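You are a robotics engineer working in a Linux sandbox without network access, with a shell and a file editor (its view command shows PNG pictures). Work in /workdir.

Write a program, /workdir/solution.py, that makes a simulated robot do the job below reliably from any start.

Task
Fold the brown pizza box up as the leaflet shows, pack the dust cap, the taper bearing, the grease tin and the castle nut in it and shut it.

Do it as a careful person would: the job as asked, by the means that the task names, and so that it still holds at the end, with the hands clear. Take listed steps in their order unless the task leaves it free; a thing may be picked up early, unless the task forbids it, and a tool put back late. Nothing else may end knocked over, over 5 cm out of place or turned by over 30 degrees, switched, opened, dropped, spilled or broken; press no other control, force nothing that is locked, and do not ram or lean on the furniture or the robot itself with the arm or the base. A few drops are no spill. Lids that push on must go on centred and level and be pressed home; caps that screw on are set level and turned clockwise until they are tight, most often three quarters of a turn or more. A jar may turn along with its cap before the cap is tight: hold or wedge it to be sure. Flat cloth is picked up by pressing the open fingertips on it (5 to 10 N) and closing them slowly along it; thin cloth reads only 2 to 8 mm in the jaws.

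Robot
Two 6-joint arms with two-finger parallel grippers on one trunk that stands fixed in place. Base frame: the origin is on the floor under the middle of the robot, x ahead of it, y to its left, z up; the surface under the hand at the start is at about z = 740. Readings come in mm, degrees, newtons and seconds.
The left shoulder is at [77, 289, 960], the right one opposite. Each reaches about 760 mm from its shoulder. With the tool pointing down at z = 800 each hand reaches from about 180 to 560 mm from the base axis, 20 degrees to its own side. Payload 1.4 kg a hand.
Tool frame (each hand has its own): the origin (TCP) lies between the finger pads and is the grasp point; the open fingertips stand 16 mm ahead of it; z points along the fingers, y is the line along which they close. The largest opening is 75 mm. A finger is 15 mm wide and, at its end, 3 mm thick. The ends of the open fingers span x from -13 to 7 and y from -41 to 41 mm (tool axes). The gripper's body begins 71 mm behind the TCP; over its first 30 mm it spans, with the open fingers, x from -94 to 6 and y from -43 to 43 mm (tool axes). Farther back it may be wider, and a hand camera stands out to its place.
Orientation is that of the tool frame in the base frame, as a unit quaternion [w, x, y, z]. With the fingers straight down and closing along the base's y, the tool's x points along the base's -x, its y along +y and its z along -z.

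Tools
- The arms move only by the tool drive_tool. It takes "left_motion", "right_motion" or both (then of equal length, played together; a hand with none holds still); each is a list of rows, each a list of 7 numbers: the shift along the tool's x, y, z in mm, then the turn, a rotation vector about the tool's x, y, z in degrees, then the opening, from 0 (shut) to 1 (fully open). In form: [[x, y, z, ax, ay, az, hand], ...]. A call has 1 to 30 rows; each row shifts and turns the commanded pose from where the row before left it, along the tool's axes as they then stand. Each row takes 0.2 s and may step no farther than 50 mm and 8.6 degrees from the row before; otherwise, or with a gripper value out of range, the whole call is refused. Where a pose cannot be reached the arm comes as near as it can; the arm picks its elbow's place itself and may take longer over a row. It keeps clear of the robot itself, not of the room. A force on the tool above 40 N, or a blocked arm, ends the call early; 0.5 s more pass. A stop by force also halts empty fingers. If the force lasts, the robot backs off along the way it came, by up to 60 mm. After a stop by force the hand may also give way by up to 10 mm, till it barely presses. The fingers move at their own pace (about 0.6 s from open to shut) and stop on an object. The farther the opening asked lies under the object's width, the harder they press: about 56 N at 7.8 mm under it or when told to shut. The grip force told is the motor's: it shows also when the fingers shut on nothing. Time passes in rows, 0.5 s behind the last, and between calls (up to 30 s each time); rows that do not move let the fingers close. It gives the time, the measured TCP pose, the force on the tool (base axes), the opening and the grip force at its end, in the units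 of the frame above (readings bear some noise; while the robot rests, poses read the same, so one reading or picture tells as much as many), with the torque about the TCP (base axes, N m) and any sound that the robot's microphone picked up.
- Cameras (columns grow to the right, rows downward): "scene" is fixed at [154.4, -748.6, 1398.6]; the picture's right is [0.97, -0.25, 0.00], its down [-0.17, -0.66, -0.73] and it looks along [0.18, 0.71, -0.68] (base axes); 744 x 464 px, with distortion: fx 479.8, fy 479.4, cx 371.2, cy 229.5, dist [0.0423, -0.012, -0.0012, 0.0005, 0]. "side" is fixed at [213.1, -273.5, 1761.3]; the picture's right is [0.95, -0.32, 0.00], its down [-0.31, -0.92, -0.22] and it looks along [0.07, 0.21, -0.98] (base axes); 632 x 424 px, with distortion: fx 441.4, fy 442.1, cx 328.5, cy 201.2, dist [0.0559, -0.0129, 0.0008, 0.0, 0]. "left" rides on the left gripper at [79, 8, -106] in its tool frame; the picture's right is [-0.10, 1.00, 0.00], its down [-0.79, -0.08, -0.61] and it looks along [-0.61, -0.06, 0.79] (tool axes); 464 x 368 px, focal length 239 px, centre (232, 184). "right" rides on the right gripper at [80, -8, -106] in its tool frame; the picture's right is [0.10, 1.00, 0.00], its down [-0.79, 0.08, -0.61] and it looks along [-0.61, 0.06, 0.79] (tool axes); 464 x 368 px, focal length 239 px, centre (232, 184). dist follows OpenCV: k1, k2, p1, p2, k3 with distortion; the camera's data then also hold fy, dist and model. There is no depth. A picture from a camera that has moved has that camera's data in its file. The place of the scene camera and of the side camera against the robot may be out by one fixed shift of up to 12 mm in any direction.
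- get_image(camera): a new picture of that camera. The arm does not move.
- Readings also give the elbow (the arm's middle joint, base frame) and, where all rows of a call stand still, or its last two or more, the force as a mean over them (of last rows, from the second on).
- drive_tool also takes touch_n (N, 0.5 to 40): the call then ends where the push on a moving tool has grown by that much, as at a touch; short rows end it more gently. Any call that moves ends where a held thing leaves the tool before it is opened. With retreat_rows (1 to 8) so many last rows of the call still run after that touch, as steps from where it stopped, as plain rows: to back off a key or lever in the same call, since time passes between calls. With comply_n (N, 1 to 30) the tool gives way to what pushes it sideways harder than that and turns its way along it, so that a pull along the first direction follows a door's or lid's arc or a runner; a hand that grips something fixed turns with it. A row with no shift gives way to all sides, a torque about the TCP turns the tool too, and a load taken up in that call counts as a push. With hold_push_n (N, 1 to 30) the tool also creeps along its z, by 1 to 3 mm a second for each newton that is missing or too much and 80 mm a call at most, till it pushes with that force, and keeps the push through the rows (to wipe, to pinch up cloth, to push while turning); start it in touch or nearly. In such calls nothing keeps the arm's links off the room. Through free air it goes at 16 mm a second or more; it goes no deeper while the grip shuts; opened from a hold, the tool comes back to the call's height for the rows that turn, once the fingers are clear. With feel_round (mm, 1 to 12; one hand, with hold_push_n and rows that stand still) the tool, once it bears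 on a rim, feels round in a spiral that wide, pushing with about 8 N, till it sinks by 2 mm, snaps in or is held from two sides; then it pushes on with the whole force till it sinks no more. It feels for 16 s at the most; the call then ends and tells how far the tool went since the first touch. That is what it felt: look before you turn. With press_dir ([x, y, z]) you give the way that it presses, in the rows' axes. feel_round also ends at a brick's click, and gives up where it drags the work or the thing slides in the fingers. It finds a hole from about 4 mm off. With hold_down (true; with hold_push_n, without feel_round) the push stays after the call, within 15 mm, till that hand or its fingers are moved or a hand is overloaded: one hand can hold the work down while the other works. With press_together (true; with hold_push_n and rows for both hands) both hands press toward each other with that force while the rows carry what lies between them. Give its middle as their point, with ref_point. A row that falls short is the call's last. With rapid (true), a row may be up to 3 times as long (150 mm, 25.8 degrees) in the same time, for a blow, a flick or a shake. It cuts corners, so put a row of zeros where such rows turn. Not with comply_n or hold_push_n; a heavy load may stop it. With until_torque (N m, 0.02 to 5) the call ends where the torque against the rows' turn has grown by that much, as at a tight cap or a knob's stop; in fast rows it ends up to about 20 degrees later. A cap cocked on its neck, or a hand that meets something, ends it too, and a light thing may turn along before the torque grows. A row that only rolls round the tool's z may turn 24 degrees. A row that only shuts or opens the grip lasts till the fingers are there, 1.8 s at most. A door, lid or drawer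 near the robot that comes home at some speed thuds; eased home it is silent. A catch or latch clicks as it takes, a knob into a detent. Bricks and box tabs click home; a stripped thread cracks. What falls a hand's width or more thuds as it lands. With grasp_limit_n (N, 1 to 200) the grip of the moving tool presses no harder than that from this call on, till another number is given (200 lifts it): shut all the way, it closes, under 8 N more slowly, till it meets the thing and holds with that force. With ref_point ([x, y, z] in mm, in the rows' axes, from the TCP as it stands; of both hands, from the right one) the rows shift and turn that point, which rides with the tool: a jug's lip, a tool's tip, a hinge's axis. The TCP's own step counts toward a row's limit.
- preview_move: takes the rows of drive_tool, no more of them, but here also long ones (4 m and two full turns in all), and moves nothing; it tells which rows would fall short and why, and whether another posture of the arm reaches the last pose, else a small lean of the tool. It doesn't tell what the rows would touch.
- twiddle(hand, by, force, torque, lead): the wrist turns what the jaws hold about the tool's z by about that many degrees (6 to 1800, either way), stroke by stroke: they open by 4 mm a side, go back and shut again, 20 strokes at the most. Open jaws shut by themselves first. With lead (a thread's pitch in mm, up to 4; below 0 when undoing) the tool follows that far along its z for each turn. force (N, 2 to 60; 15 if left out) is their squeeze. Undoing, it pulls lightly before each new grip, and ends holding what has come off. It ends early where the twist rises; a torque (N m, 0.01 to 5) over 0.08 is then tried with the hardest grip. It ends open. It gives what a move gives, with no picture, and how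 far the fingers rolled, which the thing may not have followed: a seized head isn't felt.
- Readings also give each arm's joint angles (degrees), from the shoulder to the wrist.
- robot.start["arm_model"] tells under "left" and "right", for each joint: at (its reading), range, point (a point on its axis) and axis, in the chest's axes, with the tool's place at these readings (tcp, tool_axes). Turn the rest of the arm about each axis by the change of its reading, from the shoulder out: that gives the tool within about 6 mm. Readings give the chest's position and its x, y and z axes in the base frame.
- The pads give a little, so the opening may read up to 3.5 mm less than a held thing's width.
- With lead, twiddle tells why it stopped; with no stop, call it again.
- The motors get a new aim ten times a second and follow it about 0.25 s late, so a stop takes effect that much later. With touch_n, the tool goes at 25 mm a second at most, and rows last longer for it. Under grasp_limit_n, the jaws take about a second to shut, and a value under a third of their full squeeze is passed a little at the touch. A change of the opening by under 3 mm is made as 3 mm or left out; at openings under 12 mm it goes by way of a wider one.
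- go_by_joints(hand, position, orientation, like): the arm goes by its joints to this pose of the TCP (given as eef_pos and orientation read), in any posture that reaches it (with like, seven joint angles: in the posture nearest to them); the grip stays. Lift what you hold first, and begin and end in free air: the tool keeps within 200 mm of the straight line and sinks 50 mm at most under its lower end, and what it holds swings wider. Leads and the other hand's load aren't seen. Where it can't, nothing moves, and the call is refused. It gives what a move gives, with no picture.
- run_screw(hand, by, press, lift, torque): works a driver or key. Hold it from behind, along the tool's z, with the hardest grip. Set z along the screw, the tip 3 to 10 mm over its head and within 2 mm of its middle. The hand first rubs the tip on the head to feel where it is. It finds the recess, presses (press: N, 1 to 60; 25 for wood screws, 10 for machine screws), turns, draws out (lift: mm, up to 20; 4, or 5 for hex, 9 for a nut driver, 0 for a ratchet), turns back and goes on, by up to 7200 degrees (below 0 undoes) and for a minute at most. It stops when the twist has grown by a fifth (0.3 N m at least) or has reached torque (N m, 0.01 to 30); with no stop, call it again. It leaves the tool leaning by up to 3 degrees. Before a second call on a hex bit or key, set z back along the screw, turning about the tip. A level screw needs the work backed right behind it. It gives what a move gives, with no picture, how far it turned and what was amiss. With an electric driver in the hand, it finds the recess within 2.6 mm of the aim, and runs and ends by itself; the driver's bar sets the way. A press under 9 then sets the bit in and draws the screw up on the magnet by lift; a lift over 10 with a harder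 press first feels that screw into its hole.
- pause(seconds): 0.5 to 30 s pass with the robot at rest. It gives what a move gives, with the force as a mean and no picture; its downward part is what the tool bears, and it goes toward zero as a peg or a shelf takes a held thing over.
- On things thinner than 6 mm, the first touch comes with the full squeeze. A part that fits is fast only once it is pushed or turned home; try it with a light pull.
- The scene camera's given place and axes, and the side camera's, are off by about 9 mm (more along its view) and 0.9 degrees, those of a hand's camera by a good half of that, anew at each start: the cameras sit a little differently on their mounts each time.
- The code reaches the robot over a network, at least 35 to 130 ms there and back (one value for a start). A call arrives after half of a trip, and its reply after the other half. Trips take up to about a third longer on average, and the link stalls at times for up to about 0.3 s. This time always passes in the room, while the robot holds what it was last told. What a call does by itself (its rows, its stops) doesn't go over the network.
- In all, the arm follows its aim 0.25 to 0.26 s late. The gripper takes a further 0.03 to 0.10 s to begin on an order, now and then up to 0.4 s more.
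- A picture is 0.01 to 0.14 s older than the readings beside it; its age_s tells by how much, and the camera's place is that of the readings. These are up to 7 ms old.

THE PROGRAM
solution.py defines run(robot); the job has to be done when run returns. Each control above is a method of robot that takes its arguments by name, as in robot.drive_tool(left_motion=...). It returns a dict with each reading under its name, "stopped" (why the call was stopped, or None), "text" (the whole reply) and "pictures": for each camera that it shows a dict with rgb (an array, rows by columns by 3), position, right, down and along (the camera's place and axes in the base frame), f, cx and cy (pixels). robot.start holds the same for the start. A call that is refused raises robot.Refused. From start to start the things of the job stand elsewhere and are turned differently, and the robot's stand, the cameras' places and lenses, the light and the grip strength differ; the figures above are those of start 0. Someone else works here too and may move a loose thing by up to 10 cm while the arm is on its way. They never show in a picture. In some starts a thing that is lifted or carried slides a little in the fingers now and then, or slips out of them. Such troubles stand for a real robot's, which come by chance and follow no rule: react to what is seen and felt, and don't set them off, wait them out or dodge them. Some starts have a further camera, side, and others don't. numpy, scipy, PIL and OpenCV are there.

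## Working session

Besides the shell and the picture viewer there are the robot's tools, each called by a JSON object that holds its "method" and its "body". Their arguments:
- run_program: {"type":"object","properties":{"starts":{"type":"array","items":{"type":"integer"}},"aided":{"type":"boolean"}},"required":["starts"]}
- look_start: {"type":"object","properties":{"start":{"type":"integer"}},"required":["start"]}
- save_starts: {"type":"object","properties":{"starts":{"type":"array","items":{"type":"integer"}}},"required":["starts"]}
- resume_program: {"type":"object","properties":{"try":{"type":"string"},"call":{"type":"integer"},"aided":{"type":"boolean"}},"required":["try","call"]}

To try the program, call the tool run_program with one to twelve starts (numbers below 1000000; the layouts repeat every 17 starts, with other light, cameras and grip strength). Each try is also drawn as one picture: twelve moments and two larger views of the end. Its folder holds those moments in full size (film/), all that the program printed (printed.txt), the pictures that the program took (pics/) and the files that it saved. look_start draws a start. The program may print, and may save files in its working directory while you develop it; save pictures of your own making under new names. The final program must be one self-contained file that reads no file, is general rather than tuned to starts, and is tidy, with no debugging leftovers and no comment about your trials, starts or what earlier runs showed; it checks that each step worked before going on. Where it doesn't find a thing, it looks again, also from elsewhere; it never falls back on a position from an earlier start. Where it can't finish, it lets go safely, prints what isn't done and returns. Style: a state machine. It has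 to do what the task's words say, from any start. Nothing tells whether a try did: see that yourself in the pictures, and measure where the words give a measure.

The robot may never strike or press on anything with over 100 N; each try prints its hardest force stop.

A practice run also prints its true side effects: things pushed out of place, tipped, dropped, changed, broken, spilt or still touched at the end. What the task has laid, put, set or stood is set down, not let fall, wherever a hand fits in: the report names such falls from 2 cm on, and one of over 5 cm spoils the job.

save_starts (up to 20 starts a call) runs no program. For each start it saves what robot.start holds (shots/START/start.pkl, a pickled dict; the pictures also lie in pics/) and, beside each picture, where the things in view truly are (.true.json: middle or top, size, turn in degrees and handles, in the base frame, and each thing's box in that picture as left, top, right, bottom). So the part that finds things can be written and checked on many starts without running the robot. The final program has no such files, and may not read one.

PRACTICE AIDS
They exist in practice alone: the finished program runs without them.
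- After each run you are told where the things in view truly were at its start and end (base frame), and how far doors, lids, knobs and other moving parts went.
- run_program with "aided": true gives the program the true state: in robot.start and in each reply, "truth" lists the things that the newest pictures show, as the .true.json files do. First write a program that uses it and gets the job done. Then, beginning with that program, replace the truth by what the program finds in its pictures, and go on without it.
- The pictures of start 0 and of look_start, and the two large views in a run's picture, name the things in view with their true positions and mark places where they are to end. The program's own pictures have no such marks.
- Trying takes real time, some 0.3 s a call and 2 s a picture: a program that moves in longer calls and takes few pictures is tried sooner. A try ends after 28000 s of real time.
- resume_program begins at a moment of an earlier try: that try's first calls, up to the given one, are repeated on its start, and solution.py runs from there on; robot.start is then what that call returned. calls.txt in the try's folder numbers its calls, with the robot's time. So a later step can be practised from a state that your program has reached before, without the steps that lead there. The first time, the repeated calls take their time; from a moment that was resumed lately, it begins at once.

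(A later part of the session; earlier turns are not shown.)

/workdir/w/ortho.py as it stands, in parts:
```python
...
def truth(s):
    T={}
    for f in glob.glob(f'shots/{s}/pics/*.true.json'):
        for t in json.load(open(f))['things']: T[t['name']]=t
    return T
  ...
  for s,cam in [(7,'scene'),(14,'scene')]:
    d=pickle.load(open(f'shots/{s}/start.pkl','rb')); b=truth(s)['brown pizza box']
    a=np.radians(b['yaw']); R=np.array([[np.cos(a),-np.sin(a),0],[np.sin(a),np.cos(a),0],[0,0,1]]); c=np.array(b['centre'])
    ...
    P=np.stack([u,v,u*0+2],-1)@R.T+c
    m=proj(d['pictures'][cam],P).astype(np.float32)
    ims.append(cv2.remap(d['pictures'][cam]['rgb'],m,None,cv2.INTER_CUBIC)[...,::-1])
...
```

View /workdir/w/o.png

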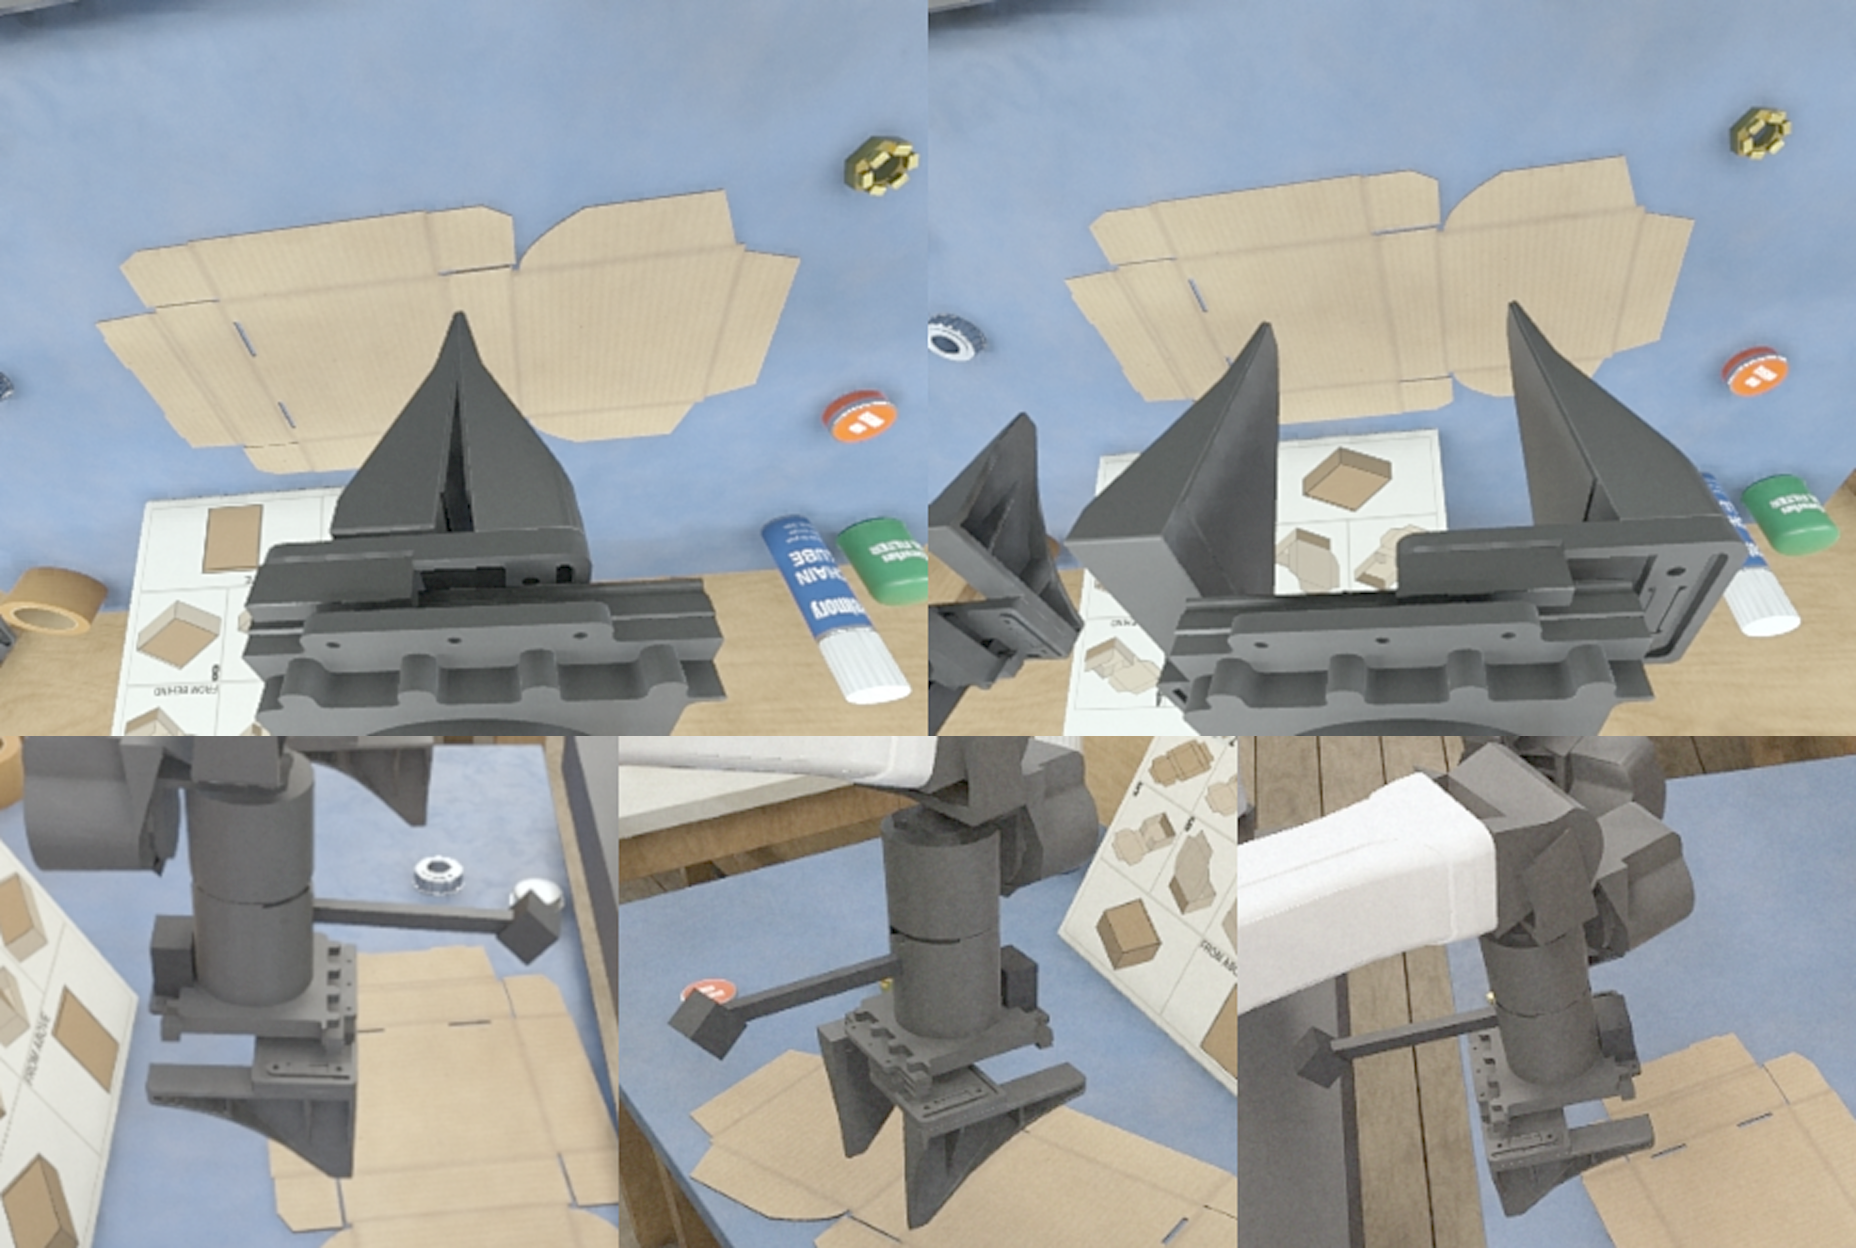

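```bash
cd /workdir; cat > w/kin.py <<'E'
import numpy as np
from scipy.spatial.transform import Rotation as Rot
def rv(v): return Rot.from_rotvec(v).as_matrix()
def rlog(R): return Rot.from_matrix(R).as_rotvec()
def rx(d): return rv([np.radians(d),0,0])
def ry(d): return rv([0,np.radians(d),0])
def rz(d): return rv([0,0,np.radians(d)])
def quat(q): return Rot.from_quat([q[1],q[2],q[3],q[0]]).as_matrix()
DOWN=np.diag([-1.,1,-1])
IDX=[0,1,3,4,5,6]
def axrot(a,t):
    K=np.array([[0,-a[2],a[1]],[a[2],0,-a[0]],[-a[1],a[0],0]])
    return np.eye(3)+np.sin(t)*K+(1-np.cos(t))*K@K
class Chain:
    def __init__(s,start,side):
        m=start['arm_model'][side]; o=np.array(start['chest position'])
        s.q0=np.array(m['at'])[IDX]; s.rng=np.array(m['range'])[IDX]
        s.pt=np.array(m['point'])[IDX]+o; a=np.array(m['axis'])[IDX]; s.ax=a/np.linalg.norm(a,axis=1)[:,None]
        s.tcp=np.array(m['tcp'])+o; u,_,vt=np.linalg.svd(np.array(m['tool_axes']).T); s.R0=u@vt
    def fk(s,q,full=False):
        R=np.eye(3);t=np.zeros(3);P=[];A=[]
        for i in range(6):
            P.append(R@s.pt[i]+t);A.append(R@s.ax[i])
            Ri=axrot(s.ax[i],np.radians(q[i]-s.q0[i]))
            t=R@(s.pt[i]-Ri@s.pt[i])+t; R=R@Ri
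        p=R@s.tcp+t
        return (p,R@s.R0,np.array(P),np.array(A)) if full else (p,R@s.R0)
    def ik(s,p,R,q=None,n=60):
        q=(s.q0 if q is None else np.array(q)).copy()
        for _ in range(n):
            pc,Rc,P,A=s.fk(q,True)
            e=np.r_[p-pc,200*rlog(R@Rc.T)]
            if np.linalg.norm(e)<0.05: break
            J=np.vstack([np.cross(A,pc-P).T,200*A.T])
            d=np.degrees(J.T@np.linalg.solve(J@J.T+25*np.eye(6),e))
            q=np.clip(q+d*min(1,15/np.abs(d).max()),s.rng[:,0],s.rng[:,1])
        return q,np.linalg.norm(e)
E
cat > w/lib0.py <<'E'
import numpy as np, pickle
from kin import *
class Bot:
    def __init__(s,robot):
        s.r=robot; s.last=robot.start; s.cmd={}; s.open={}
        for h in ('left','right'):
            s.cmd[h]=s.read(h); s.open[h]=min(1,s.last[h+'_width']/75)
    def read(s,h): return np.array(s.last[h+'_eef_pos']),quat(s.last[h+'_orientation'])
    def q(s,h): return np.array(s.last[h+'_joint angles'])[IDX]
    def rows(s,h,path,mm,deg):
        p,R=s.cmd[h]; out=[]
        for w in path:
            P,Q=np.array(w[0],float),w[1]; o=w[2] if len(w)>2 else s.open[h]
            a=rlog(R.T@Q); n=int(max(1,np.ceil(np.linalg.norm(P-p)/mm),np.ceil(np.degrees(np.linalg.norm(a))/deg)))
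            d=(P-p)/n
            for i in range(n):
                out.append([*map(float,R.T@d),*map(float,np.degrees(a/n)),float(o)]); R=R@rv(a/n)
            p,R=P,Q; s.open[h]=o
        s.cmd[h]=(p,R)
        return out
    def go(s,mm=35,deg=8,left=None,right=None,**kw):
        rows={h:s.rows(h,p,mm,deg) for h,p in (('left',left),('right',right)) if p is not None}
        n=max(map(len,rows.values()))
        for h in rows: rows[h]+=[[0,0,0,0,0,0,float(s.open[h])]]*(n-len(rows[h]))
        for i in range(0,n,30):
            s.last=s.r.drive_tool(**{h+'_motion':r[i:i+30] for h,r in rows.items()},**kw)
            if s.last['stopped']:
                print('STOP',s.last['stopped'])
                for h in rows: s.cmd[h]=s.read(h)
                break
        return s.last
    def pic(s,c):
        r=s.r.get_image(camera=c); s.truth={t['name'].replace('brown pizza box','B').strip():t for t in r.get('truth',[])}
        return r['pictures'][c]
    def err(s,h):
        p,R=s.read(h); return np.r_[p-s.cmd[h][0],np.degrees(rlog(R@s.cmd[h][1].T))].round(1)
E
cat > solution.py <<'E'
import sys; sys.path.insert(0,'/workdir/w')
from lib0 import *
def run(robot):
    b=Bot(robot); rng=np.random.default_rng(1); data=[]; log=[]
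    b.pic('scene'); box=b.truth['B']
    ch={h:Chain(robot.start,h) for h in ('left','right')}
    for h,sg in (('left',1),('right',-1)):
        o='right' if h=='left' else 'left'
        b.go(**{o:[([300,-sg*380,950],DOWN,1)]})
        k=0
        while k<24:
            p=np.array([rng.uniform(300,470),sg*rng.uniform(-120,230),rng.uniform(790,930)])
            R=rz(rng.uniform(-80,80)-sg*30)@ry(rng.uniform(-30,15))@rx(rng.uniform(-25,25))@DOWN
            q,e=ch[h].ik(p,R,b.q(h))
            if e>1 or (q-ch[h].rng[:,0]).min()<8 or (ch[h].rng[:,1]-q).min()<8 or q[2]>160: continue
            if (p+R@[79,0,-106])[0]<220: continue
            k+=1
            b.go(**{h:[(p,R,[0,1,0.5][k%3])]}); e1=b.err(h)
            b.last=robot.pause(seconds=0.5)
            pic=b.pic(h); data.append(dict(h=h,q=b.q(h),read=b.read(h),cmd=b.cmd[h],pic=pic,width=b.last[h+'_width'],F=b.last[h+'_mean force']))
            print(h,k,e1,b.err(h),b.last[h+'_mean force'])
        b.go(**{h:[([300,sg*380,950],DOWN,1)]})
    pickle.dump(dict(box=box,data=data,start=robot.start),open('cal.pkl','wb'))
    # fingers seen by the other hand
    b.go(left=[([380,50,900],DOWN,0)],right=[([380,-110,930],rz(90)@ry(-10)@DOWN,1)])
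    pics=[(b.read('left'),b.pic('right'))]
    b.go(left=[([380,50,900],DOWN,1)]); pics.append((b.read('left'),b.pic('right')))
    pickle.dump(pics,open('fing.pkl','wb'))
    print('end')
E
```

```text
(no output)
```

{"method": "run_program", "body": {"starts": [7], "aided": true}}

```text
start 7: the program ran to its end; ended at 182 s after 153 calls; force stops 0; side effects: none; picture: runs/003_start7/film.png
truly, at the start (base frame, mm): brown pizza box middle [433.0, -53.0, 741.0], turned 0.0 degrees; dust cap middle [291.0, -372.0, 749.0], turned -15.0 degrees; brown pizza box inside top [433.0, -51.0, 743.0], turned 0.0 degrees; taper bearing middle [398.0, -391.0, 749.0], turned -2.0 degrees; grease tin middle [548.0, 400.0, 749.0], turned -127.0 degrees; castle nut middle [306.0, 323.0, 749.0], turned 110.0 degrees; brown pizza box left front ear middle [323.0, -167.0, 741.0], turned to -0.0 degrees (shut 90.0, open 0.0); brown pizza box wall top middle [433.0, -196.0, 741.0], turned to -0.0 degrees (shut 90.0, open 0.0); brown pizza box front wall middle [433.0, -168.0, 741.0], turned to -0.0 degrees (shut 90.0, open 0.0); brown pizza box inner wall middle [432.0, -225.0, 741.0], turned to -0.0 degrees (shut 90.0, open 0.0); brown pizza box left side middle [323.0, -52.0, 741.0], turned to 0.0 degrees (shut 90.0, open 0.0); brown pizza box left back ear middle [324.0, 62.0, 741.0], turned to 0.0 degrees (shut 90.0, open 0.0); brown pizza box right front ear middle [542.0, -168.0, 741.0], turned to -0.0 degrees (shut 90.0, open 0.0); brown pizza box left lid wing middle [335.0, 175.0, 741.0], turned to 0.0 degrees (shut 90.0, open 0.0); brown pizza box back wall middle [434.0, 62.0, 741.0], turned to -0.0 degrees (shut 90.0, open 0.0);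 brown pizza box right side middle [543.0, -53.0, 741.0], turned to 0.0 degrees (shut 90.0, open 0.0)
truly, at the end (base frame, mm): brown pizza box middle [433.0, -53.0, 741.0], turned 0.0 degrees; dust cap middle [291.0, -372.0, 749.0], turned -15.0 degrees; brown pizza box inside top [433.0, -51.0, 743.0], turned 0.0 degrees; taper bearing middle [398.0, -391.0, 749.0], turned -2.0 degrees; grease tin middle [548.0, 400.0, 749.0], turned -127.0 degrees; castle nut middle [306.0, 323.0, 749.0], turned 110.0 degrees; brown pizza box back wall middle [434.0, 62.0, 741.0], turned to -0.0 degrees (shut 90.0, open 0.0); brown pizza box left back ear middle [324.0, 62.0, 741.0], turned to 0.0 degrees (shut 90.0, open 0.0); brown pizza box left side middle [323.0, -52.0, 741.0], turned to 0.0 degrees (shut 90.0, open 0.0); brown pizza box lid middle [434.0, 172.0, 741.0], turned to 0.0 degrees (shut 90.0, open 0.0); brown pizza box left lid wing middle [335.0, 175.0, 741.0], turned to 0.0 degrees (shut 90.0, open 0.0); brown pizza box left front ear middle [323.0, -167.0, 741.0], turned to -0.0 degrees (shut 90.0, open 0.0); brown pizza box front wall middle [433.0, -168.0, 741.0], turned to -0.0 degrees (shut 90.0, open 0.0); brown pizza box right back ear middle [543.0, 61.0, 741.0], turned to 0.0 degrees (shut 90.0, open 0.0); brown pizza box wall top middle [433.0, -196.0, 741.0], turned to -0.0 degrees (shut 90.0, open 0.0); brown pizza box inner wall middle [432.0, -225.0, 741.0], turned to -0.0 degrees (shut 90.0, open 0.0)
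truly, parts that move: brown pizza box left front ear turns from 90 (shut) to 0 (open) degrees: -0 at the start, -0 to -0 on the way, -0 at the end; brown pizza box wall top turns from 90 (shut) to 0 (open) degrees: -0 at the start, -0 to -0 on the way, -0 at the end; brown pizza box front wall turns from 90 (shut) to 0 (open) degrees: -0 at the start, -0 to -0 on the way, -0 at the end; brown pizza box inner wall turns from 90 (shut) to 0 (open) degrees: -0 at the start, -0 to -0 on the way, -0 at the end; brown pizza box left side turns from 90 (shut) to 0 (open) degrees: 0 at the start, 0 to 0 on the way, 0 at the end; brown pizza box left back ear turns from 90 (shut) to 0 (open) degrees: 0 at the start, 0 to 0 on the way, 0 at the end; brown pizza box right front ear turns from 90 (shut) to 0 (open) degrees: -0 at the start, -0 to -0 on the way, -0 at the end; brown pizza box left lid wing turns from 90 (shut) to 0 (open) degrees: 0 at the start, 0 to 0 on the way, 0 at the end
.3 -0.3 -0.7 -0.1 -0.3  0.7] [ 1.3 -0.2 -0.7 -0.1 -0.3  0.7] [2.42, -1.82, -0.98]
left 23 [ 0.1 -1.1  0.1 -0.3  0.  -0.1] [ 0.3 -0.9  0.2 -0.3 -0.1  0. ] [-1.29, 0.75, -0.84]
left 24 [-1.3  2.  -1.7  0.3 -0.4  0.2] [-1.5  1.8 -1.9  0.3 -0.4  0.2] [1.2, 0.05, 1.09]
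right 1 [-3.9 -1.4  1.   0.1  0.3 -0.1] [-3.3 -0.7  1.1  0.2  0.2 -0.1] [-0.63, -0.42, 2.05]
right 2 [ 1.7  0.2 -0.5  0.   0.2  0.1] [ 1.6  0.2 -0.6  0.   0.2  0.1] [2.65, 2.04, -1.48]
right 3 [ 1.2 -0.9 -0.3  0.2 -0.1 -0.5] [ 0.8 -0.5 -0.3  0.1 -0.1 -0.3] [0.41, -0.08, -1.46]
right 4 [ 2.   0.5  2.   0.5 -0.1  0.5] [ 1.9  0.5  2.   0.5 -0.1  0.5] [0.52, -0.58, 1.34]
right 5 [-0.9 -0.7  0.6 -0.1  0.3  0.4] [-0.9 -0.7  0.7 -0.2  0.3  0.5] [-1.12, -0.6, 1.63]
right 6 [-0.4  0.5 -0.9 -0.   0.  -0.4] [ 0.2  0.  -0.6 -0.  -0.1 -0.3] [-0.48, 0.62, -2.21]
right 7 [ 1.4  0.7 -0.  -0.  -0.5  0.2] [ 1.5  1.  -0.1  0.1 -0.4  0.1] [-3.27, -2.87, -0.31]
right 8 [ 0.4  0.   1.2  0.2 -0.   0.5] [ 0.6  0.   1.4  0.2 -0.   0.5] [-4.65, -3.2, -1.11]
right 9 [ 1.3 -1.  -2.1 -0.4  0.3 -0.5] [ 1.1 -1.1 -2.1 -0.4  0.3 -0.5] [3.2, 1.59, 0.19]
right 10 [ 0.5  0.1  1.   0.4 -0.1 -0.3] [ 0.6  0.3  1.3  0.4 -0.1 -0.3] [-3.43, -3.94, -0.37]
right 11 [-1.  -0.8 -0.2 -0.2 -0.2 -0.5] [-1.3 -1.4 -0.2 -0.3 -0.1 -0.4] [2.48, 2.3, -0.88]
right 12 [-1.5  1.4 -1.   0.3  0.2  0.3] [-1.   1.8 -0.9  0.3  0.2  0.3] [-1.81, -3.6, 0.23]
right 13 [-0.3 -0.9 -0.8 -0.7  0.  -0.4] [-0.4 -0.9 -0.9 -0.7  0.  -0.4] [1.87, 1.57, 0.23]
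right 14 [-0.7  0.9 -1.7 -0.2  0.2  0.1] [-0.8  1.  -1.8 -0.2  0.4  0.1] [-0.35, -0.69, -1.03]
right 15 [ 0.6  1.6 -0.1  0.5 -0.2 -0.2] [ 0.4  1.3 -0.   0.4 -0.1 -0.2] [-2.14, -2.85, 0.36]
right 16 [ 0.6 -0.4 -0.3  0.1 -0.2 -0.5] [ 0.7 -0.4 -0.2  0.1 -0.2 -0.5] [-1.71, -0.92, 0.57]
right 17 [ 0.  -0.2 -0.1 -0.4 -0.3  0.3] [ 0.8 -0.1 -0.3 -0.4 -0.3  0.3] [-5.06, -1.61, 0.68]
right 18 [ 0.3  1.9 -1.5  0.5 -0.2  0.5] [ 0.1  2.2 -1.4  0.6 -0.2  0.5] [-5.15, -4.7, -0.96]
right 19 [-1.6 -1.  -2.1 -0.6  0.1 -0.3] [-1.4 -1.  -1.9 -0.6 -0.  -0.3] [0.58, 0.88, -1.4]
right 20 [ 0.3  0.7 -0.3  0.2  0.1 -0. ] [ 0.3  0.7 -0.3  0.1 -0.   0.1] [-2.82, -3.61, -0.5]
right 21 [ 0.1  3.   0.8  0.6 -0.4 -0.3] [-0.7  2.4  0.5  0.4 -0.2 -0.5] [1.85, 1.74, 0.56]
right 22 [ 0.2  2.   3.4  0.   0.6 -0.2] [-0.2  2.3  2.9  0.   0.7 -0. ] [0.57, 0.65, 0.91]
right 23 [-0.6  0.9 -1.4 -0.7  0.2 -0.2] [-0.8  0.4 -1.  -0.6  0.1 -0.3] [3.32, 3.69, -0.74]
right 24 [ 2.  -1.8 -0.  -0.9  0.3  0.1] [ 1.7 -2.  -0.1 -0.9  0.3  0.1] [2.84, 0.91, -0.66]
end
```

```bash
cd /workdir; cat > w/cal1.py <<'E'
import sys; sys.path.insert(0,'/workdir/w')
import pickle,cv2,numpy as np
from kin import *
from scipy.optimize import least_squares
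from scipy.ndimage import map_coordinates as mc
np.set_printoptions(precision=1,suppress=True,linewidth=200)
D=pickle.load(open('runs/003_start7/cal.pkl','rb'))
HALF=np.array([(0,-197.5),(30,-197.5),(32,-200.5),(60,-200.5),(62,-197.5),(76,-197.5),(79.5,-147),(80,-140),(84,-140),(86,-144),(122,-144),(132,-127),(132.5,-86),(135,-86),(135,86),(132.5,86),(132,127),(122,144),(86,144),(79.5,147),(95,155),(110,172),(122,196),(122,286),(79.5,301),(79.5,308),(74,308),(63,351),(0,351)],float)
def outline(H): return np.vstack([H,H[-2:0:-1]*[-1,1]])
def samples(H,step=4):
    O=outline(H);P=[];N=[];I=[]
    for i,(a,b) in enumerate(zip(O,np.roll(O,-1,0))):
        L=np.linalg.norm(b-a)
        if L<9: continue
        t=(b-a)/L
        for s in np.arange(3,L-2.9,step): P.append([*(a+t*s),3]);N.append([t[1],-t[0],0]);I.append((i,s/L))
    return np.array(P),np.array(N),np.array(I)
def cam(p): return np.array(p['position']),np.array([p['right'],p['down'],p['along']]).T
def prj(p,c,R,P):
    d=(P-c)@R; return d[...,:2]/np.maximum(d[...,2:],1)*p['f']+[p['cx'],p['cy']]
def brown(rgb):
    x=rgb.astype(np.float32)+4; return cv2.GaussianBlur((x[...,0]-x[...,2])/(x[...,0]+x[...,2]),(0,0),0.7)
def match(p,B,c,R,P,N,w):
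    a=prj(p,c,R,P); t=prj(p,c,R,P+np.cross([0,0,1],N))-a; t/=np.linalg.norm(t,axis=1)[:,None]
    n=np.c_[t[:,1],-t[:,0]]; n*=np.sign(((prj(p,c,R,P+N)-a)*n).sum(1))[:,None]
    s=np.arange(-w-3,w+3.01,0.25); X=a[:,None]+s[None,:,None]*n[:,None]
    v=mc(B,[X[...,1],X[...,0]],order=1,cval=np.nan)
    g=np.nan_to_num(v[:,8:-16]-v[:,16:-8],nan=-1); k=g.argmax(1); r=np.arange(len(P))
    ok=(v[r,k]>0.08)&(v[r,k+24]<-0.1)&(((P-c)@R)[:,2]>30)
    return ok,a+s[k+12][:,None]*n,n
def fit(p,c,R,P,N,ws=(30,20,10,5,3,3)):
    B=brown(p['rgb'])
    for w in ws:
        ok,m,n=match(p,B,c,R,P,N,w)
        if ok.sum()<30: return None
        f=lambda x: np.r_[((prj(p,c+x[:3],rv(x[3:]/200)@R,P[ok])-m[ok])*n[ok]).sum(1),x*0.03]
        r=least_squares(f,np.zeros(6),loss='cauchy',f_scale=w/6); c=c+r.x[:3];R=rv(r.x[3:]/200)@R
    return c,R,ok,m,n,np.median(np.abs(r.fun))
if __name__=='__main__':
    P,N,I=samples(HALF); o=np.array([433.2,-52.7,740]); out=[];ims=[]
    for d in D['data']:
        p=d['pic'];c,R=cam(p); f=fit(p,c-o,R,P,N)
        if f is None: print('none');continue
        c2,R2,ok,m,n,e=f; tp,tR=d['read']; tip=tp+tR@[0,0,16]; tip2=c2+o+R2@R.T@(tip-c)
        print(d['h'],ok.sum(),round(e,2),'dcam',c2+o-c,'rot',np.degrees(rlog(R2@R.T)),'dtip',tip2-tip,d['q'])
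        out.append((d,f))
        im=cv2.resize(p['rgb'][...,::-1],None,fx=2,fy=2,interpolation=cv2.INTER_CUBIC)
        for a in prj(p,c2,R2,P): cv2.circle(im,(int(a[0]*2+.5),int(a[1]*2+.5)),1,(0,0,255),-1)
        ims.append(im)
    pickle.dump(out,open('w/cal1.pkl','wb'))
    cv2.imwrite('w/o.png',np.vstack([np.hstack(ims[0:2]),np.hstack(ims[30:32])]))
E
python3 w/cal1.py
```

```text
left 115 0.24 dcam [-12.2  -3.5   2.8] rot [ 1.4 -3.3 -1.4] dtip [-5.4 -3.5  9.8] [ 14.5  20.4 121.   26.5 100.9  54.4]
left 136 0.24 dcam [ 3.3 -5.   8. ] rot [-0.5 -1.8 -1.7] dtip [ 5.4 -5.4  7.9] [ 42.2  54.4  51.6  73.6  94.4 -63. ]
left 238 0.26 dcam [-5.6  4.7  4.8] rot [ 0.9 -3.8 -1.1] dtip [-2.2  4.2  9.1] [ 22.3  11.7 128.6  17.9  79.5 -14.1]
left 166 0.25 dcam [-10.3  -8.    7.8] rot [-0.1 -2.5 -1.3] dtip [-7.4 -9.8 11.3] [ 59.6  35.8  78.9  54.5 112.6  -6. ]
left 104 0.24 dcam [-6.3 -0.6  5. ] rot [ 0.4 -3.5 -1. ] dtip [-3.5 -1.8  9.7] [ 27.5  21.8 110.2  16.5  95.7 -34.6]
left 164 0.25 dcam [-3.6 -5.1 15.3] rot [-0.2 -2.4 -1.7] dtip [-1.1 -6.  16.3] [ 54.7  16.  118.3  32.  101.3 -46.1]
left 185 0.25 dcam [-10.9  -7.1   4.8] rot [ 0.4 -2.7 -1.6] dtip [-5.6 -9.7 10.2] [ 34.5  13.2 112.1  53.1 116.1  52.9]
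left 189 0.23 dcam [-10.1 -10.    4.6] rot [ 0.4 -2.8 -1.2] dtip [ -4.7 -11.4   9.9] [ 39.6  14.4 105.5  56.5 113.2  83. ]
left 141 0.24 dcam [-8.7 -7.6 14.4] rot [ 0.6 -3.2 -1.4] dtip [-4.4 -6.7 14.4] [ 42.7  35.8  85.3  39.7  99.7 -64.6]
left 142 0.26 dcam [ 2.5 -7.7  9.7] rot [ 0.7 -3.5 -1.9] dtip [ 4.8 -4.9  5.4] [ 43.2  61.3  41.6  72.9  72.  -65.4]
left 232 0.25 dcam [-10.1  -1.3   2.4] rot [ 0.4 -3.4 -1.9] dtip [-3.2 -3.4  7.4] [ 31.6  23.6 108.9  44.9  87.3  37.9]
left 124 0.25 dcam [-5.3 -3.7 12.7] rot [ 1.  -3.6 -0.9] dtip [-1.4 -2.2 11.1] [ 40.8  49.6  69.6  39.5  82.6 -53.4]
left 238 0.25 dcam [-4.9  3.4  4.8] rot [ 0.8 -3.8 -1.6] dtip [-0.6  3.6  6.6] [ 19.   25.7  93.6  55.6  79.4 -32.6]
left 128 0.21 dcam [-6.9 -2.2  6.5] rot [-0.3 -3.  -1.2] dtip [-3.9 -3.8 10. ] [54.6 37.2 89.4 36.9 92.2 -4.6]
left 174 0.27 dcam [-8.7  1.   1.7] rot [ 0.7 -4.3 -0.7] dtip [-4.   1.1  6.1] [27.8 37.8 98.2 24.7 70.7 -3.9]
left 162 0.24 dcam [-10.1   2.9   0.2] rot [ 1.2 -3.8 -1.3] dtip [-4.   2.7  6.4] [ 15.1  22.8 114.5  28.2  77.3  28.7]
left 140 0.21 dcam [-29.5  -4.    7.6] rot [-0.7 -3.7 -3.3] dtip [-20.9 -11.1  13.6] [ 39.4  63.8  41.2  75.8 116.5  67.9]
left 194 0.27 dcam [-10.1  -0.1   7.4] rot [ 0.2 -3.3 -1.4] dtip [-6.3 -1.7 12. ] [ 36.1  21.8 108.9  29.3 105.5 -24.2]
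left 188 0.24 dcam [-1.9  1.3  6.4] rot [ 0.7 -3.2 -1.9] dtip [2.2 1.4 7.6] [ 17.1  15.6 106.6  60.   84.6 -34.9]
left 164 0.29 dcam [-8.7  0.5 -3.3] rot [-0.7 -4.5 -2.1] dtip [-0.2 -2.2 -0.2] [33.6 59.7 62.9 70.3 79.   2.7]
left 138 0.24 dcam [-16.1   0.6   2.8] rot [ 0.3 -3.2 -1.8] dtip [-11.1  -2.9   9.9] [ 40.1  34.9  98.5  28.3 114.8  68.4]
left 219 0.25 dcam [-6.1  2.2  4.6] rot [ 0.6 -3.7 -1.6] dtip [-1.9  1.   9. ] [ 26.6  25.5 118.1  23.3  86.4 -11. ]
left 169 0.25 dcam [-9.4 -1.5  5.8] rot [ 0.7 -2.9 -1.7] dtip [-3.  -2.9 10.7] [ 18.2  10.2 119.6  47.8  97.8  32.2]
left 165 0.24 dcam [-19.3  -0.1  -1.9] rot [ 1.9 -4.7 -1.5] dtip [-10.1   1.7   3.7] [ 6.1 41.  77.3 58.5 63.8 34.7]
right 153 0.19 dcam [-8.3 18.8 -1.8] rot [ 3.3 -4.3  1.6] dtip [-4.2 26.5  9.4] [ 53.8  30.8 107.6  25.1 103.9   8. ]
right 138 0.16 dcam [-10.9   6.3  -0.7] rot [ 2.6 -4.9  2.3] dtip [-5.7 14.4 10.6] [ 40.9  26.1 116.2  22.6 122.   30.1]
right 167 0.21 dcam [-11.5  21.8   6.3] rot [ 2.9 -4.6  1.5] dtip [-7.7 27.2 15.3] [ 52.5  17.  118.9  17.   99.4 -37.6]
right 188 0.24 dcam [-12.2  22.2   2.7] rot [ 3.2 -4.4  1.7] dtip [-8.  28.6 11.6] [ 55.3  22.3 113.8  22.4 100.7 -34.9]
right 114 0.1 dcam [-14.5  -2.7   5.7] rot [ 1.7 -6.7  2.6] dtip [-6.1  4.7 19.3] [ 28.2  18.9 129.1   1.2 107.   63.5]
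right 205 0.23 dcam [-5.1 11.8  9.8] rot [ 0.  -7.2  1.7] dtip [-0.1 13.9 18.7] [ 14.   10.3 131.3   8.9  78.2 -49.4]
right 216 0.25 dcam [-5.1 12.8 -5.3] rot [ 2.7 -5.8  1.9] dtip [ 2.6 20.2  6.5] [ 36.6  23.8 100.8  43.7  87.8   6.5]
right 140 0.24 dcam [-23.6  -6.    1. ] rot [ 3.8 -6.8  3.4] dtip [-9.   6.1  9.2] [ 31.6  47.   53.6  72.3 100.9  71.2]
right 200 0.25 dcam [-12.1   8.6  -1.1] rot [ 1.8 -6.8  1.4] dtip [-3.4 14.  14. ] [ 32.    8.7 115.   33.2  88.3  37.6]
right 165 0.23 dcam [ -8.2  17.  -10. ] rot [ 3.6 -5.1  2.2] dtip [-1.6 26.5  1.3] [49.2 40.4 76.4 54.2 90.2 15.8]
right 184 0.24 dcam [-8.9 18.2  5.6] rot [ 2.3 -6.   2.3] dtip [-1.3 22.9 10.3] [ 34.7  12.6 127.4  28.2  89.2 -60.3]
right 179 0.24 dcam [-9.6 16.9 -6.7] rot [ 3.4 -3.9  1.7] dtip [-4.2 25.6  2.9] [ 53.   30.9  99.5  43.2 113.2   3.4]
right 151 0.24 dcam [-6.1 19.7 -4.9] rot [ 2.8 -5.9  1.9] dtip [ 0.4 26.   5.1] [41.3 27.5 99.9 41.9 79.7 -9.5]
right 192 0.23 dcam [-3.2  9.7 -1.1] rot [ 2.8 -6.2  1.9] dtip [ 0.3 15.8 13.9] [ 39.8  17.6 116.1  15.8  76.6  19.9]
right 210 0.22 dcam [-8.9 17.  -2.1] rot [ 3.2 -4.4  1.8] dtip [-4.8 24.7  9.5] [ 51.7  22.9 111.   28.3 111.    3.7]
right 203 0.22 dcam [-9.1 20.7  9.9] rot [ 2.1 -6.3  2.2] dtip [-2.  24.  12.2] [ 34.   20.5 112.3  33.8  81.9 -71.6]
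right 136 0.25 dcam [-15.7   5.  -13.4] rot [ 1.8 -7.6  1.9] dtip [-1.6 11.  -3. ] [22.6 57.5 59.8 62.9 64.4 29. ]
right 156 0.25 dcam [-15.2   6.9  -6.9] rot [ 3.4 -6.   2.5] dtip [-5.3 17.2  4.5] [ 42.5  44.3  63.1  61.9 101.5  56.1]
right 190 0.25 dcam [-5.2 19.  -1.2] rot [ 2.2 -5.8  2.2] dtip [ 0.2 24.4  7.4] [ 36.5  38.2  83.3  44.7  82.7 -25.8]
right 200 0.29 dcam [-11.    7.2  -0.7] rot [ 3.5 -4.5  2.4] dtip [-2.2 17.2  5. ] [ 46.5  33.3  86.8  57.9 107.9  71.5]
right 226 0.26 dcam [-7.1  8.6 -9.6] rot [ 3.  -4.8  2.2] dtip [ 2.5 17.8 -2.7] [ 32.4  35.6  83.9  67.2 106.   -7.4]
right 132 0.04 dcam [ -9.6  15.6 -12. ] rot [ 3.8 -4.1  2. ] dtip [-3.1 26.  -3.2] [ 53.9  43.   85.6  52.5 108.3  15.8]
right 108 0.04 dcam [-30.8  13.9  -5.6] rot [ 2.5 -8.1  2.3] dtip [-15.2  20.5   0.5] [ 42.7  38.5  86.7  48.8 105.3 -55.7]
right 212 0.26 dcam [ 1.9  6.6 11.5] rot [ 1.5 -5.1  2.3] dtip [ 6.1 10.9 18.2] [ 22.5   9.3 135.8  19.8  83.5 -46.9]
```

View /workdir/w/o.png

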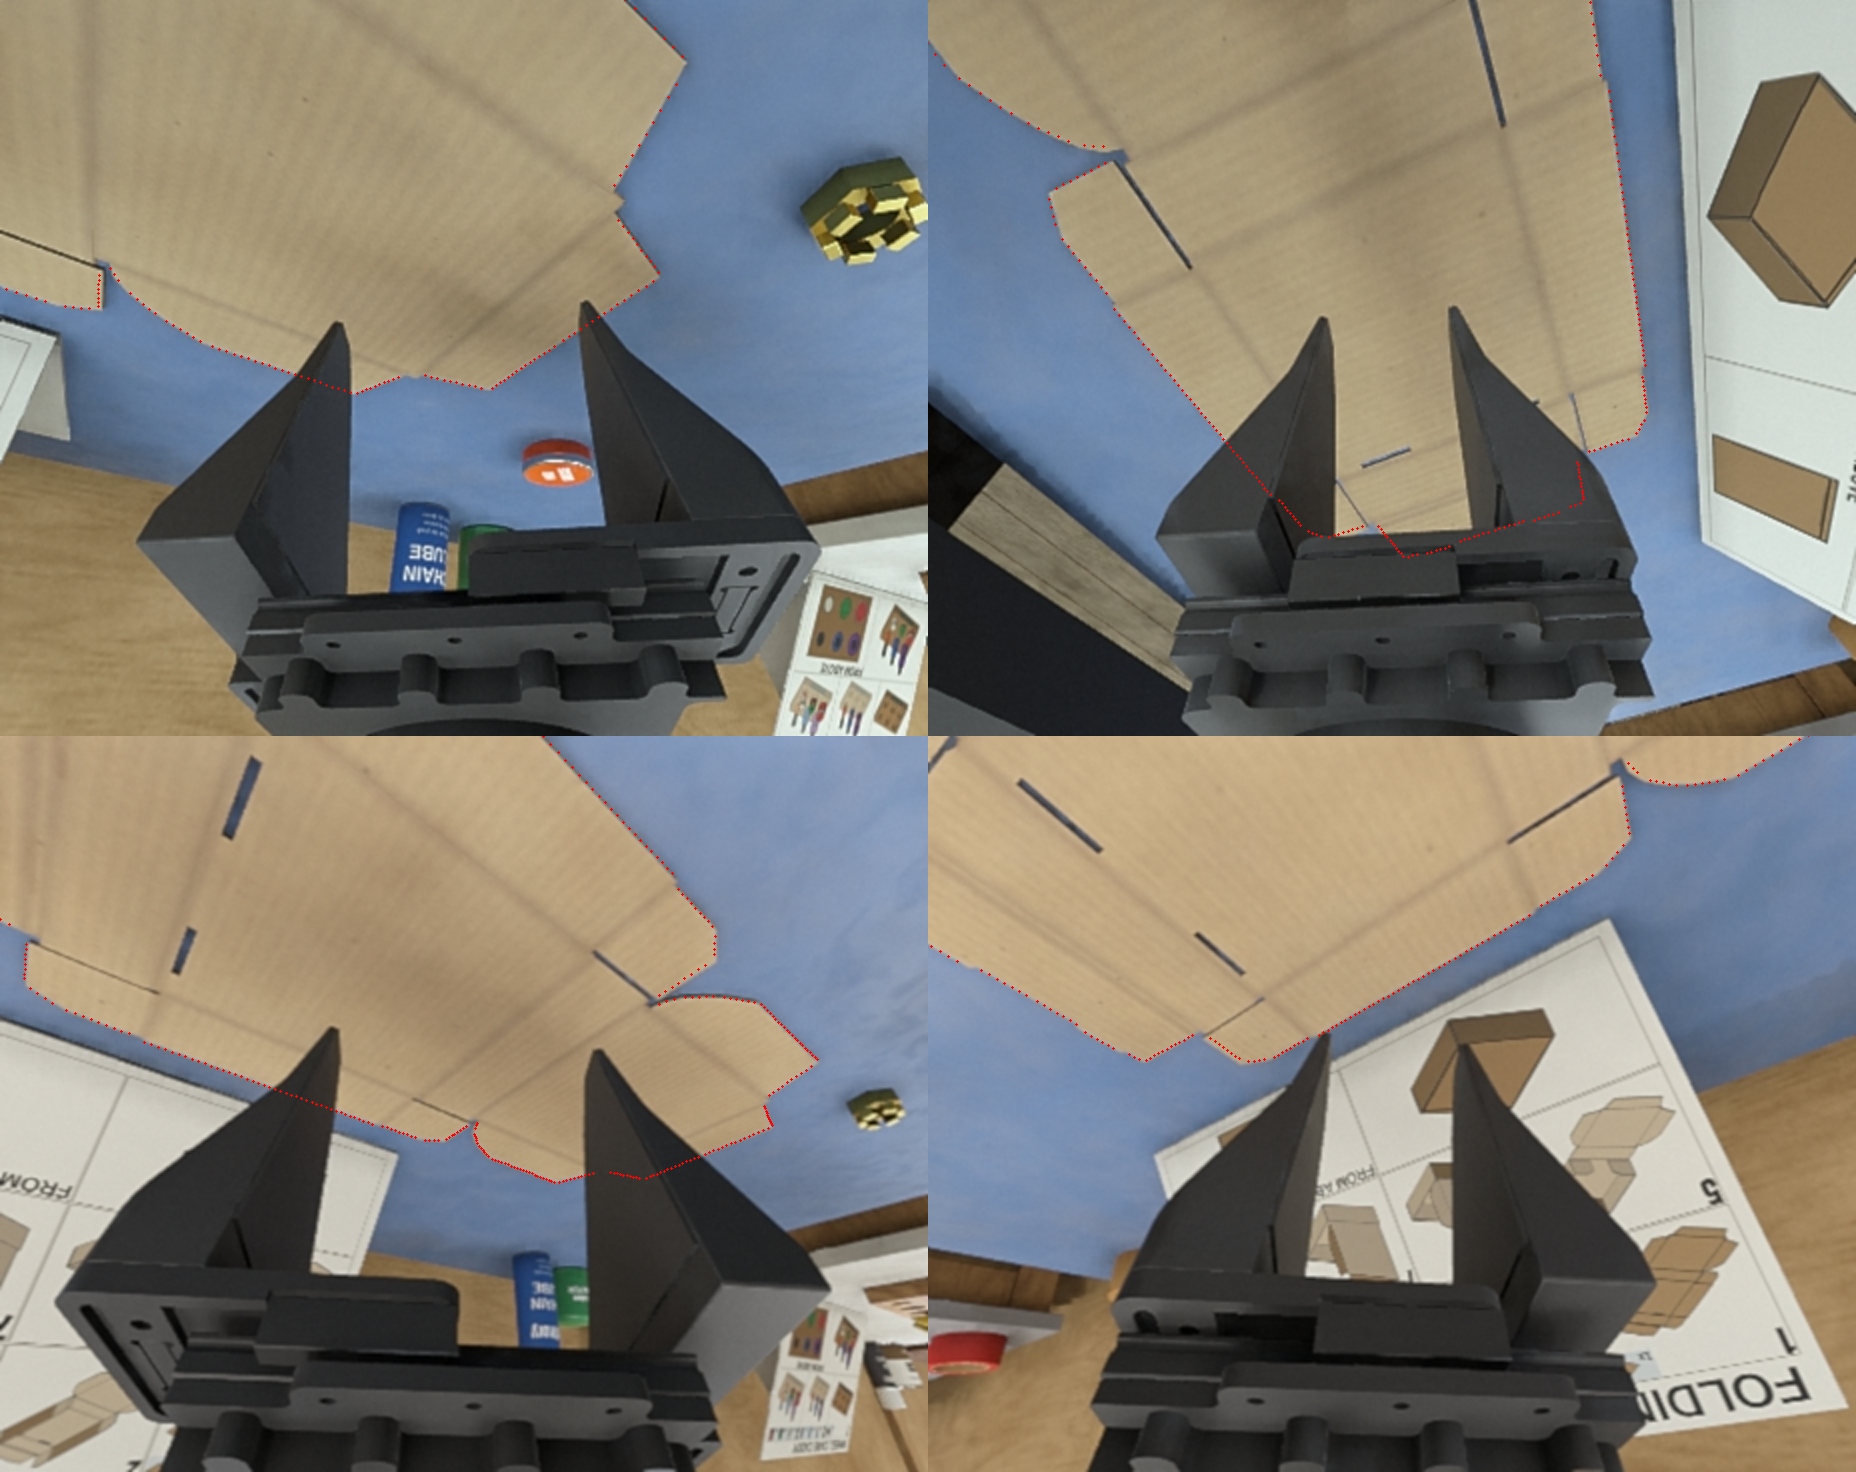

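```bash
cd /workdir; cat > w/cal2.py <<'E'
from cal1 import *
out=pickle.load(open('w/cal1.pkl','rb'))
H=HALF.copy(); n=len(H)
poses=[(f[0],f[1]) for d,f in out]
def sil(P,N,c):
    P=P.copy(); P[:,2]=np.where(((c-P)*N).sum(1)>0,0,3); return P
for it in range(4):
    P,N,I=samples(H,3); M=[]
    for (d,f),(c,R) in zip(out,poses):
        M.append(match(d['pic'],brown(d['pic']['rgb']),c,R,sil(P,N,c),N,3))
    i0=I[:,0].astype(int); t=I[:,1:]
    def res(x):
        Hh=H+x[:2*n].reshape(-1,2); Hh[[0,-1],0]=0; O=outline(Hh); Q=np.c_[O[i0]*(1-t)+O[(i0+1)%len(O)]*t,P[:,2]]
        r=[(Hh-HALF).ravel()*0.05,[(Hh[13,0]+Hh[14,0]-270)*20,(Hh[9,1]+Hh[10,1]+Hh[17,1]+Hh[18,1])*5]]
        for k,((d,f),(c,R),(ok,m,nn)) in enumerate(zip(out,poses,M)):
            y=x[2*n+6*k:2*n+6*k+6]
            r.append(((prj(d['pic'],c+y[:3],rv(y[3:]/200)@R,sil(Q,N,c)[ok])-m[ok])*nn[ok]).sum(1))
        return np.concatenate(r)
    x=np.zeros(2*n+6*len(out)); r0=res(x); J=np.array([(res(x+e*1e-3)-r0)/1e-3 for e in np.eye(len(x))]).T
    for _ in range(5):
        r=r0+J@x; w=1/(1+(r/0.5)**2); w[:2*n+2]=1; x=-np.linalg.solve((J.T*w)@J+1e-6*np.eye(len(x)),(J.T*w)@r0)
    H=H+x[:2*n].reshape(-1,2); H[[0,-1],0]=0
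    poses=[(c+y[:3],rv(y[3:]/200)@R) for (c,R),y in zip(poses,x[2*n:].reshape(-1,6))]
    print(np.median(np.abs(res(x*0)[100:])),np.median(np.abs(r)))
print(H.round(1).tolist())
pickle.dump((H,poses),open('w/cal2.pkl','wb'))
# mean ortho picture
v,u=np.meshgrid(np.arange(-210,360,1/3.3),np.arange(-145,145,1/3.3)); G=np.stack([u,v,u*0+3],-1); acc=0;W=0
for (d,f),(c,R) in zip(out,poses):
    m=prj(d['pic'],c,R,G).astype(np.float32); im=cv2.remap(d['pic']['rgb'],m,None,cv2.INTER_CUBIC).astype(float)
    w=((m[...,0]>2)&(m[...,0]<460)&(m[...,1]>2)&(m[...,1]<148)&(((G-c)@R)[...,2]>20))*(200/np.linalg.norm(G-c,axis=-1))**6*((c[2]/np.linalg.norm(G-c,axis=-1))**4)
    acc=acc+im*w[...,None];W=W+w
im=(acc/np.maximum(W,1e-9)[...,None]).astype(np.uint8)[...,::-1].copy()
for a in outline(H): cv2.circle(im,(int((a[1]+210)*3.3+.5),int((a[0]+145)*3.3+.5)),2,(0,0,255),-1)
cv2.imwrite('w/o.png',im)
E
cd /workdir; PYTHONPATH=w python3 w/cal2.py
```

```text
Traceback (most recent call last):
  File "/workdir/w/cal2.py", line 1, in <module>
    from cal1 import *
  File "/workdir/w/cal1.py", line 2, in <module>
    import pickle,cv2,numpy as np
ModuleNotFoundError: No module named 'cv2'
```

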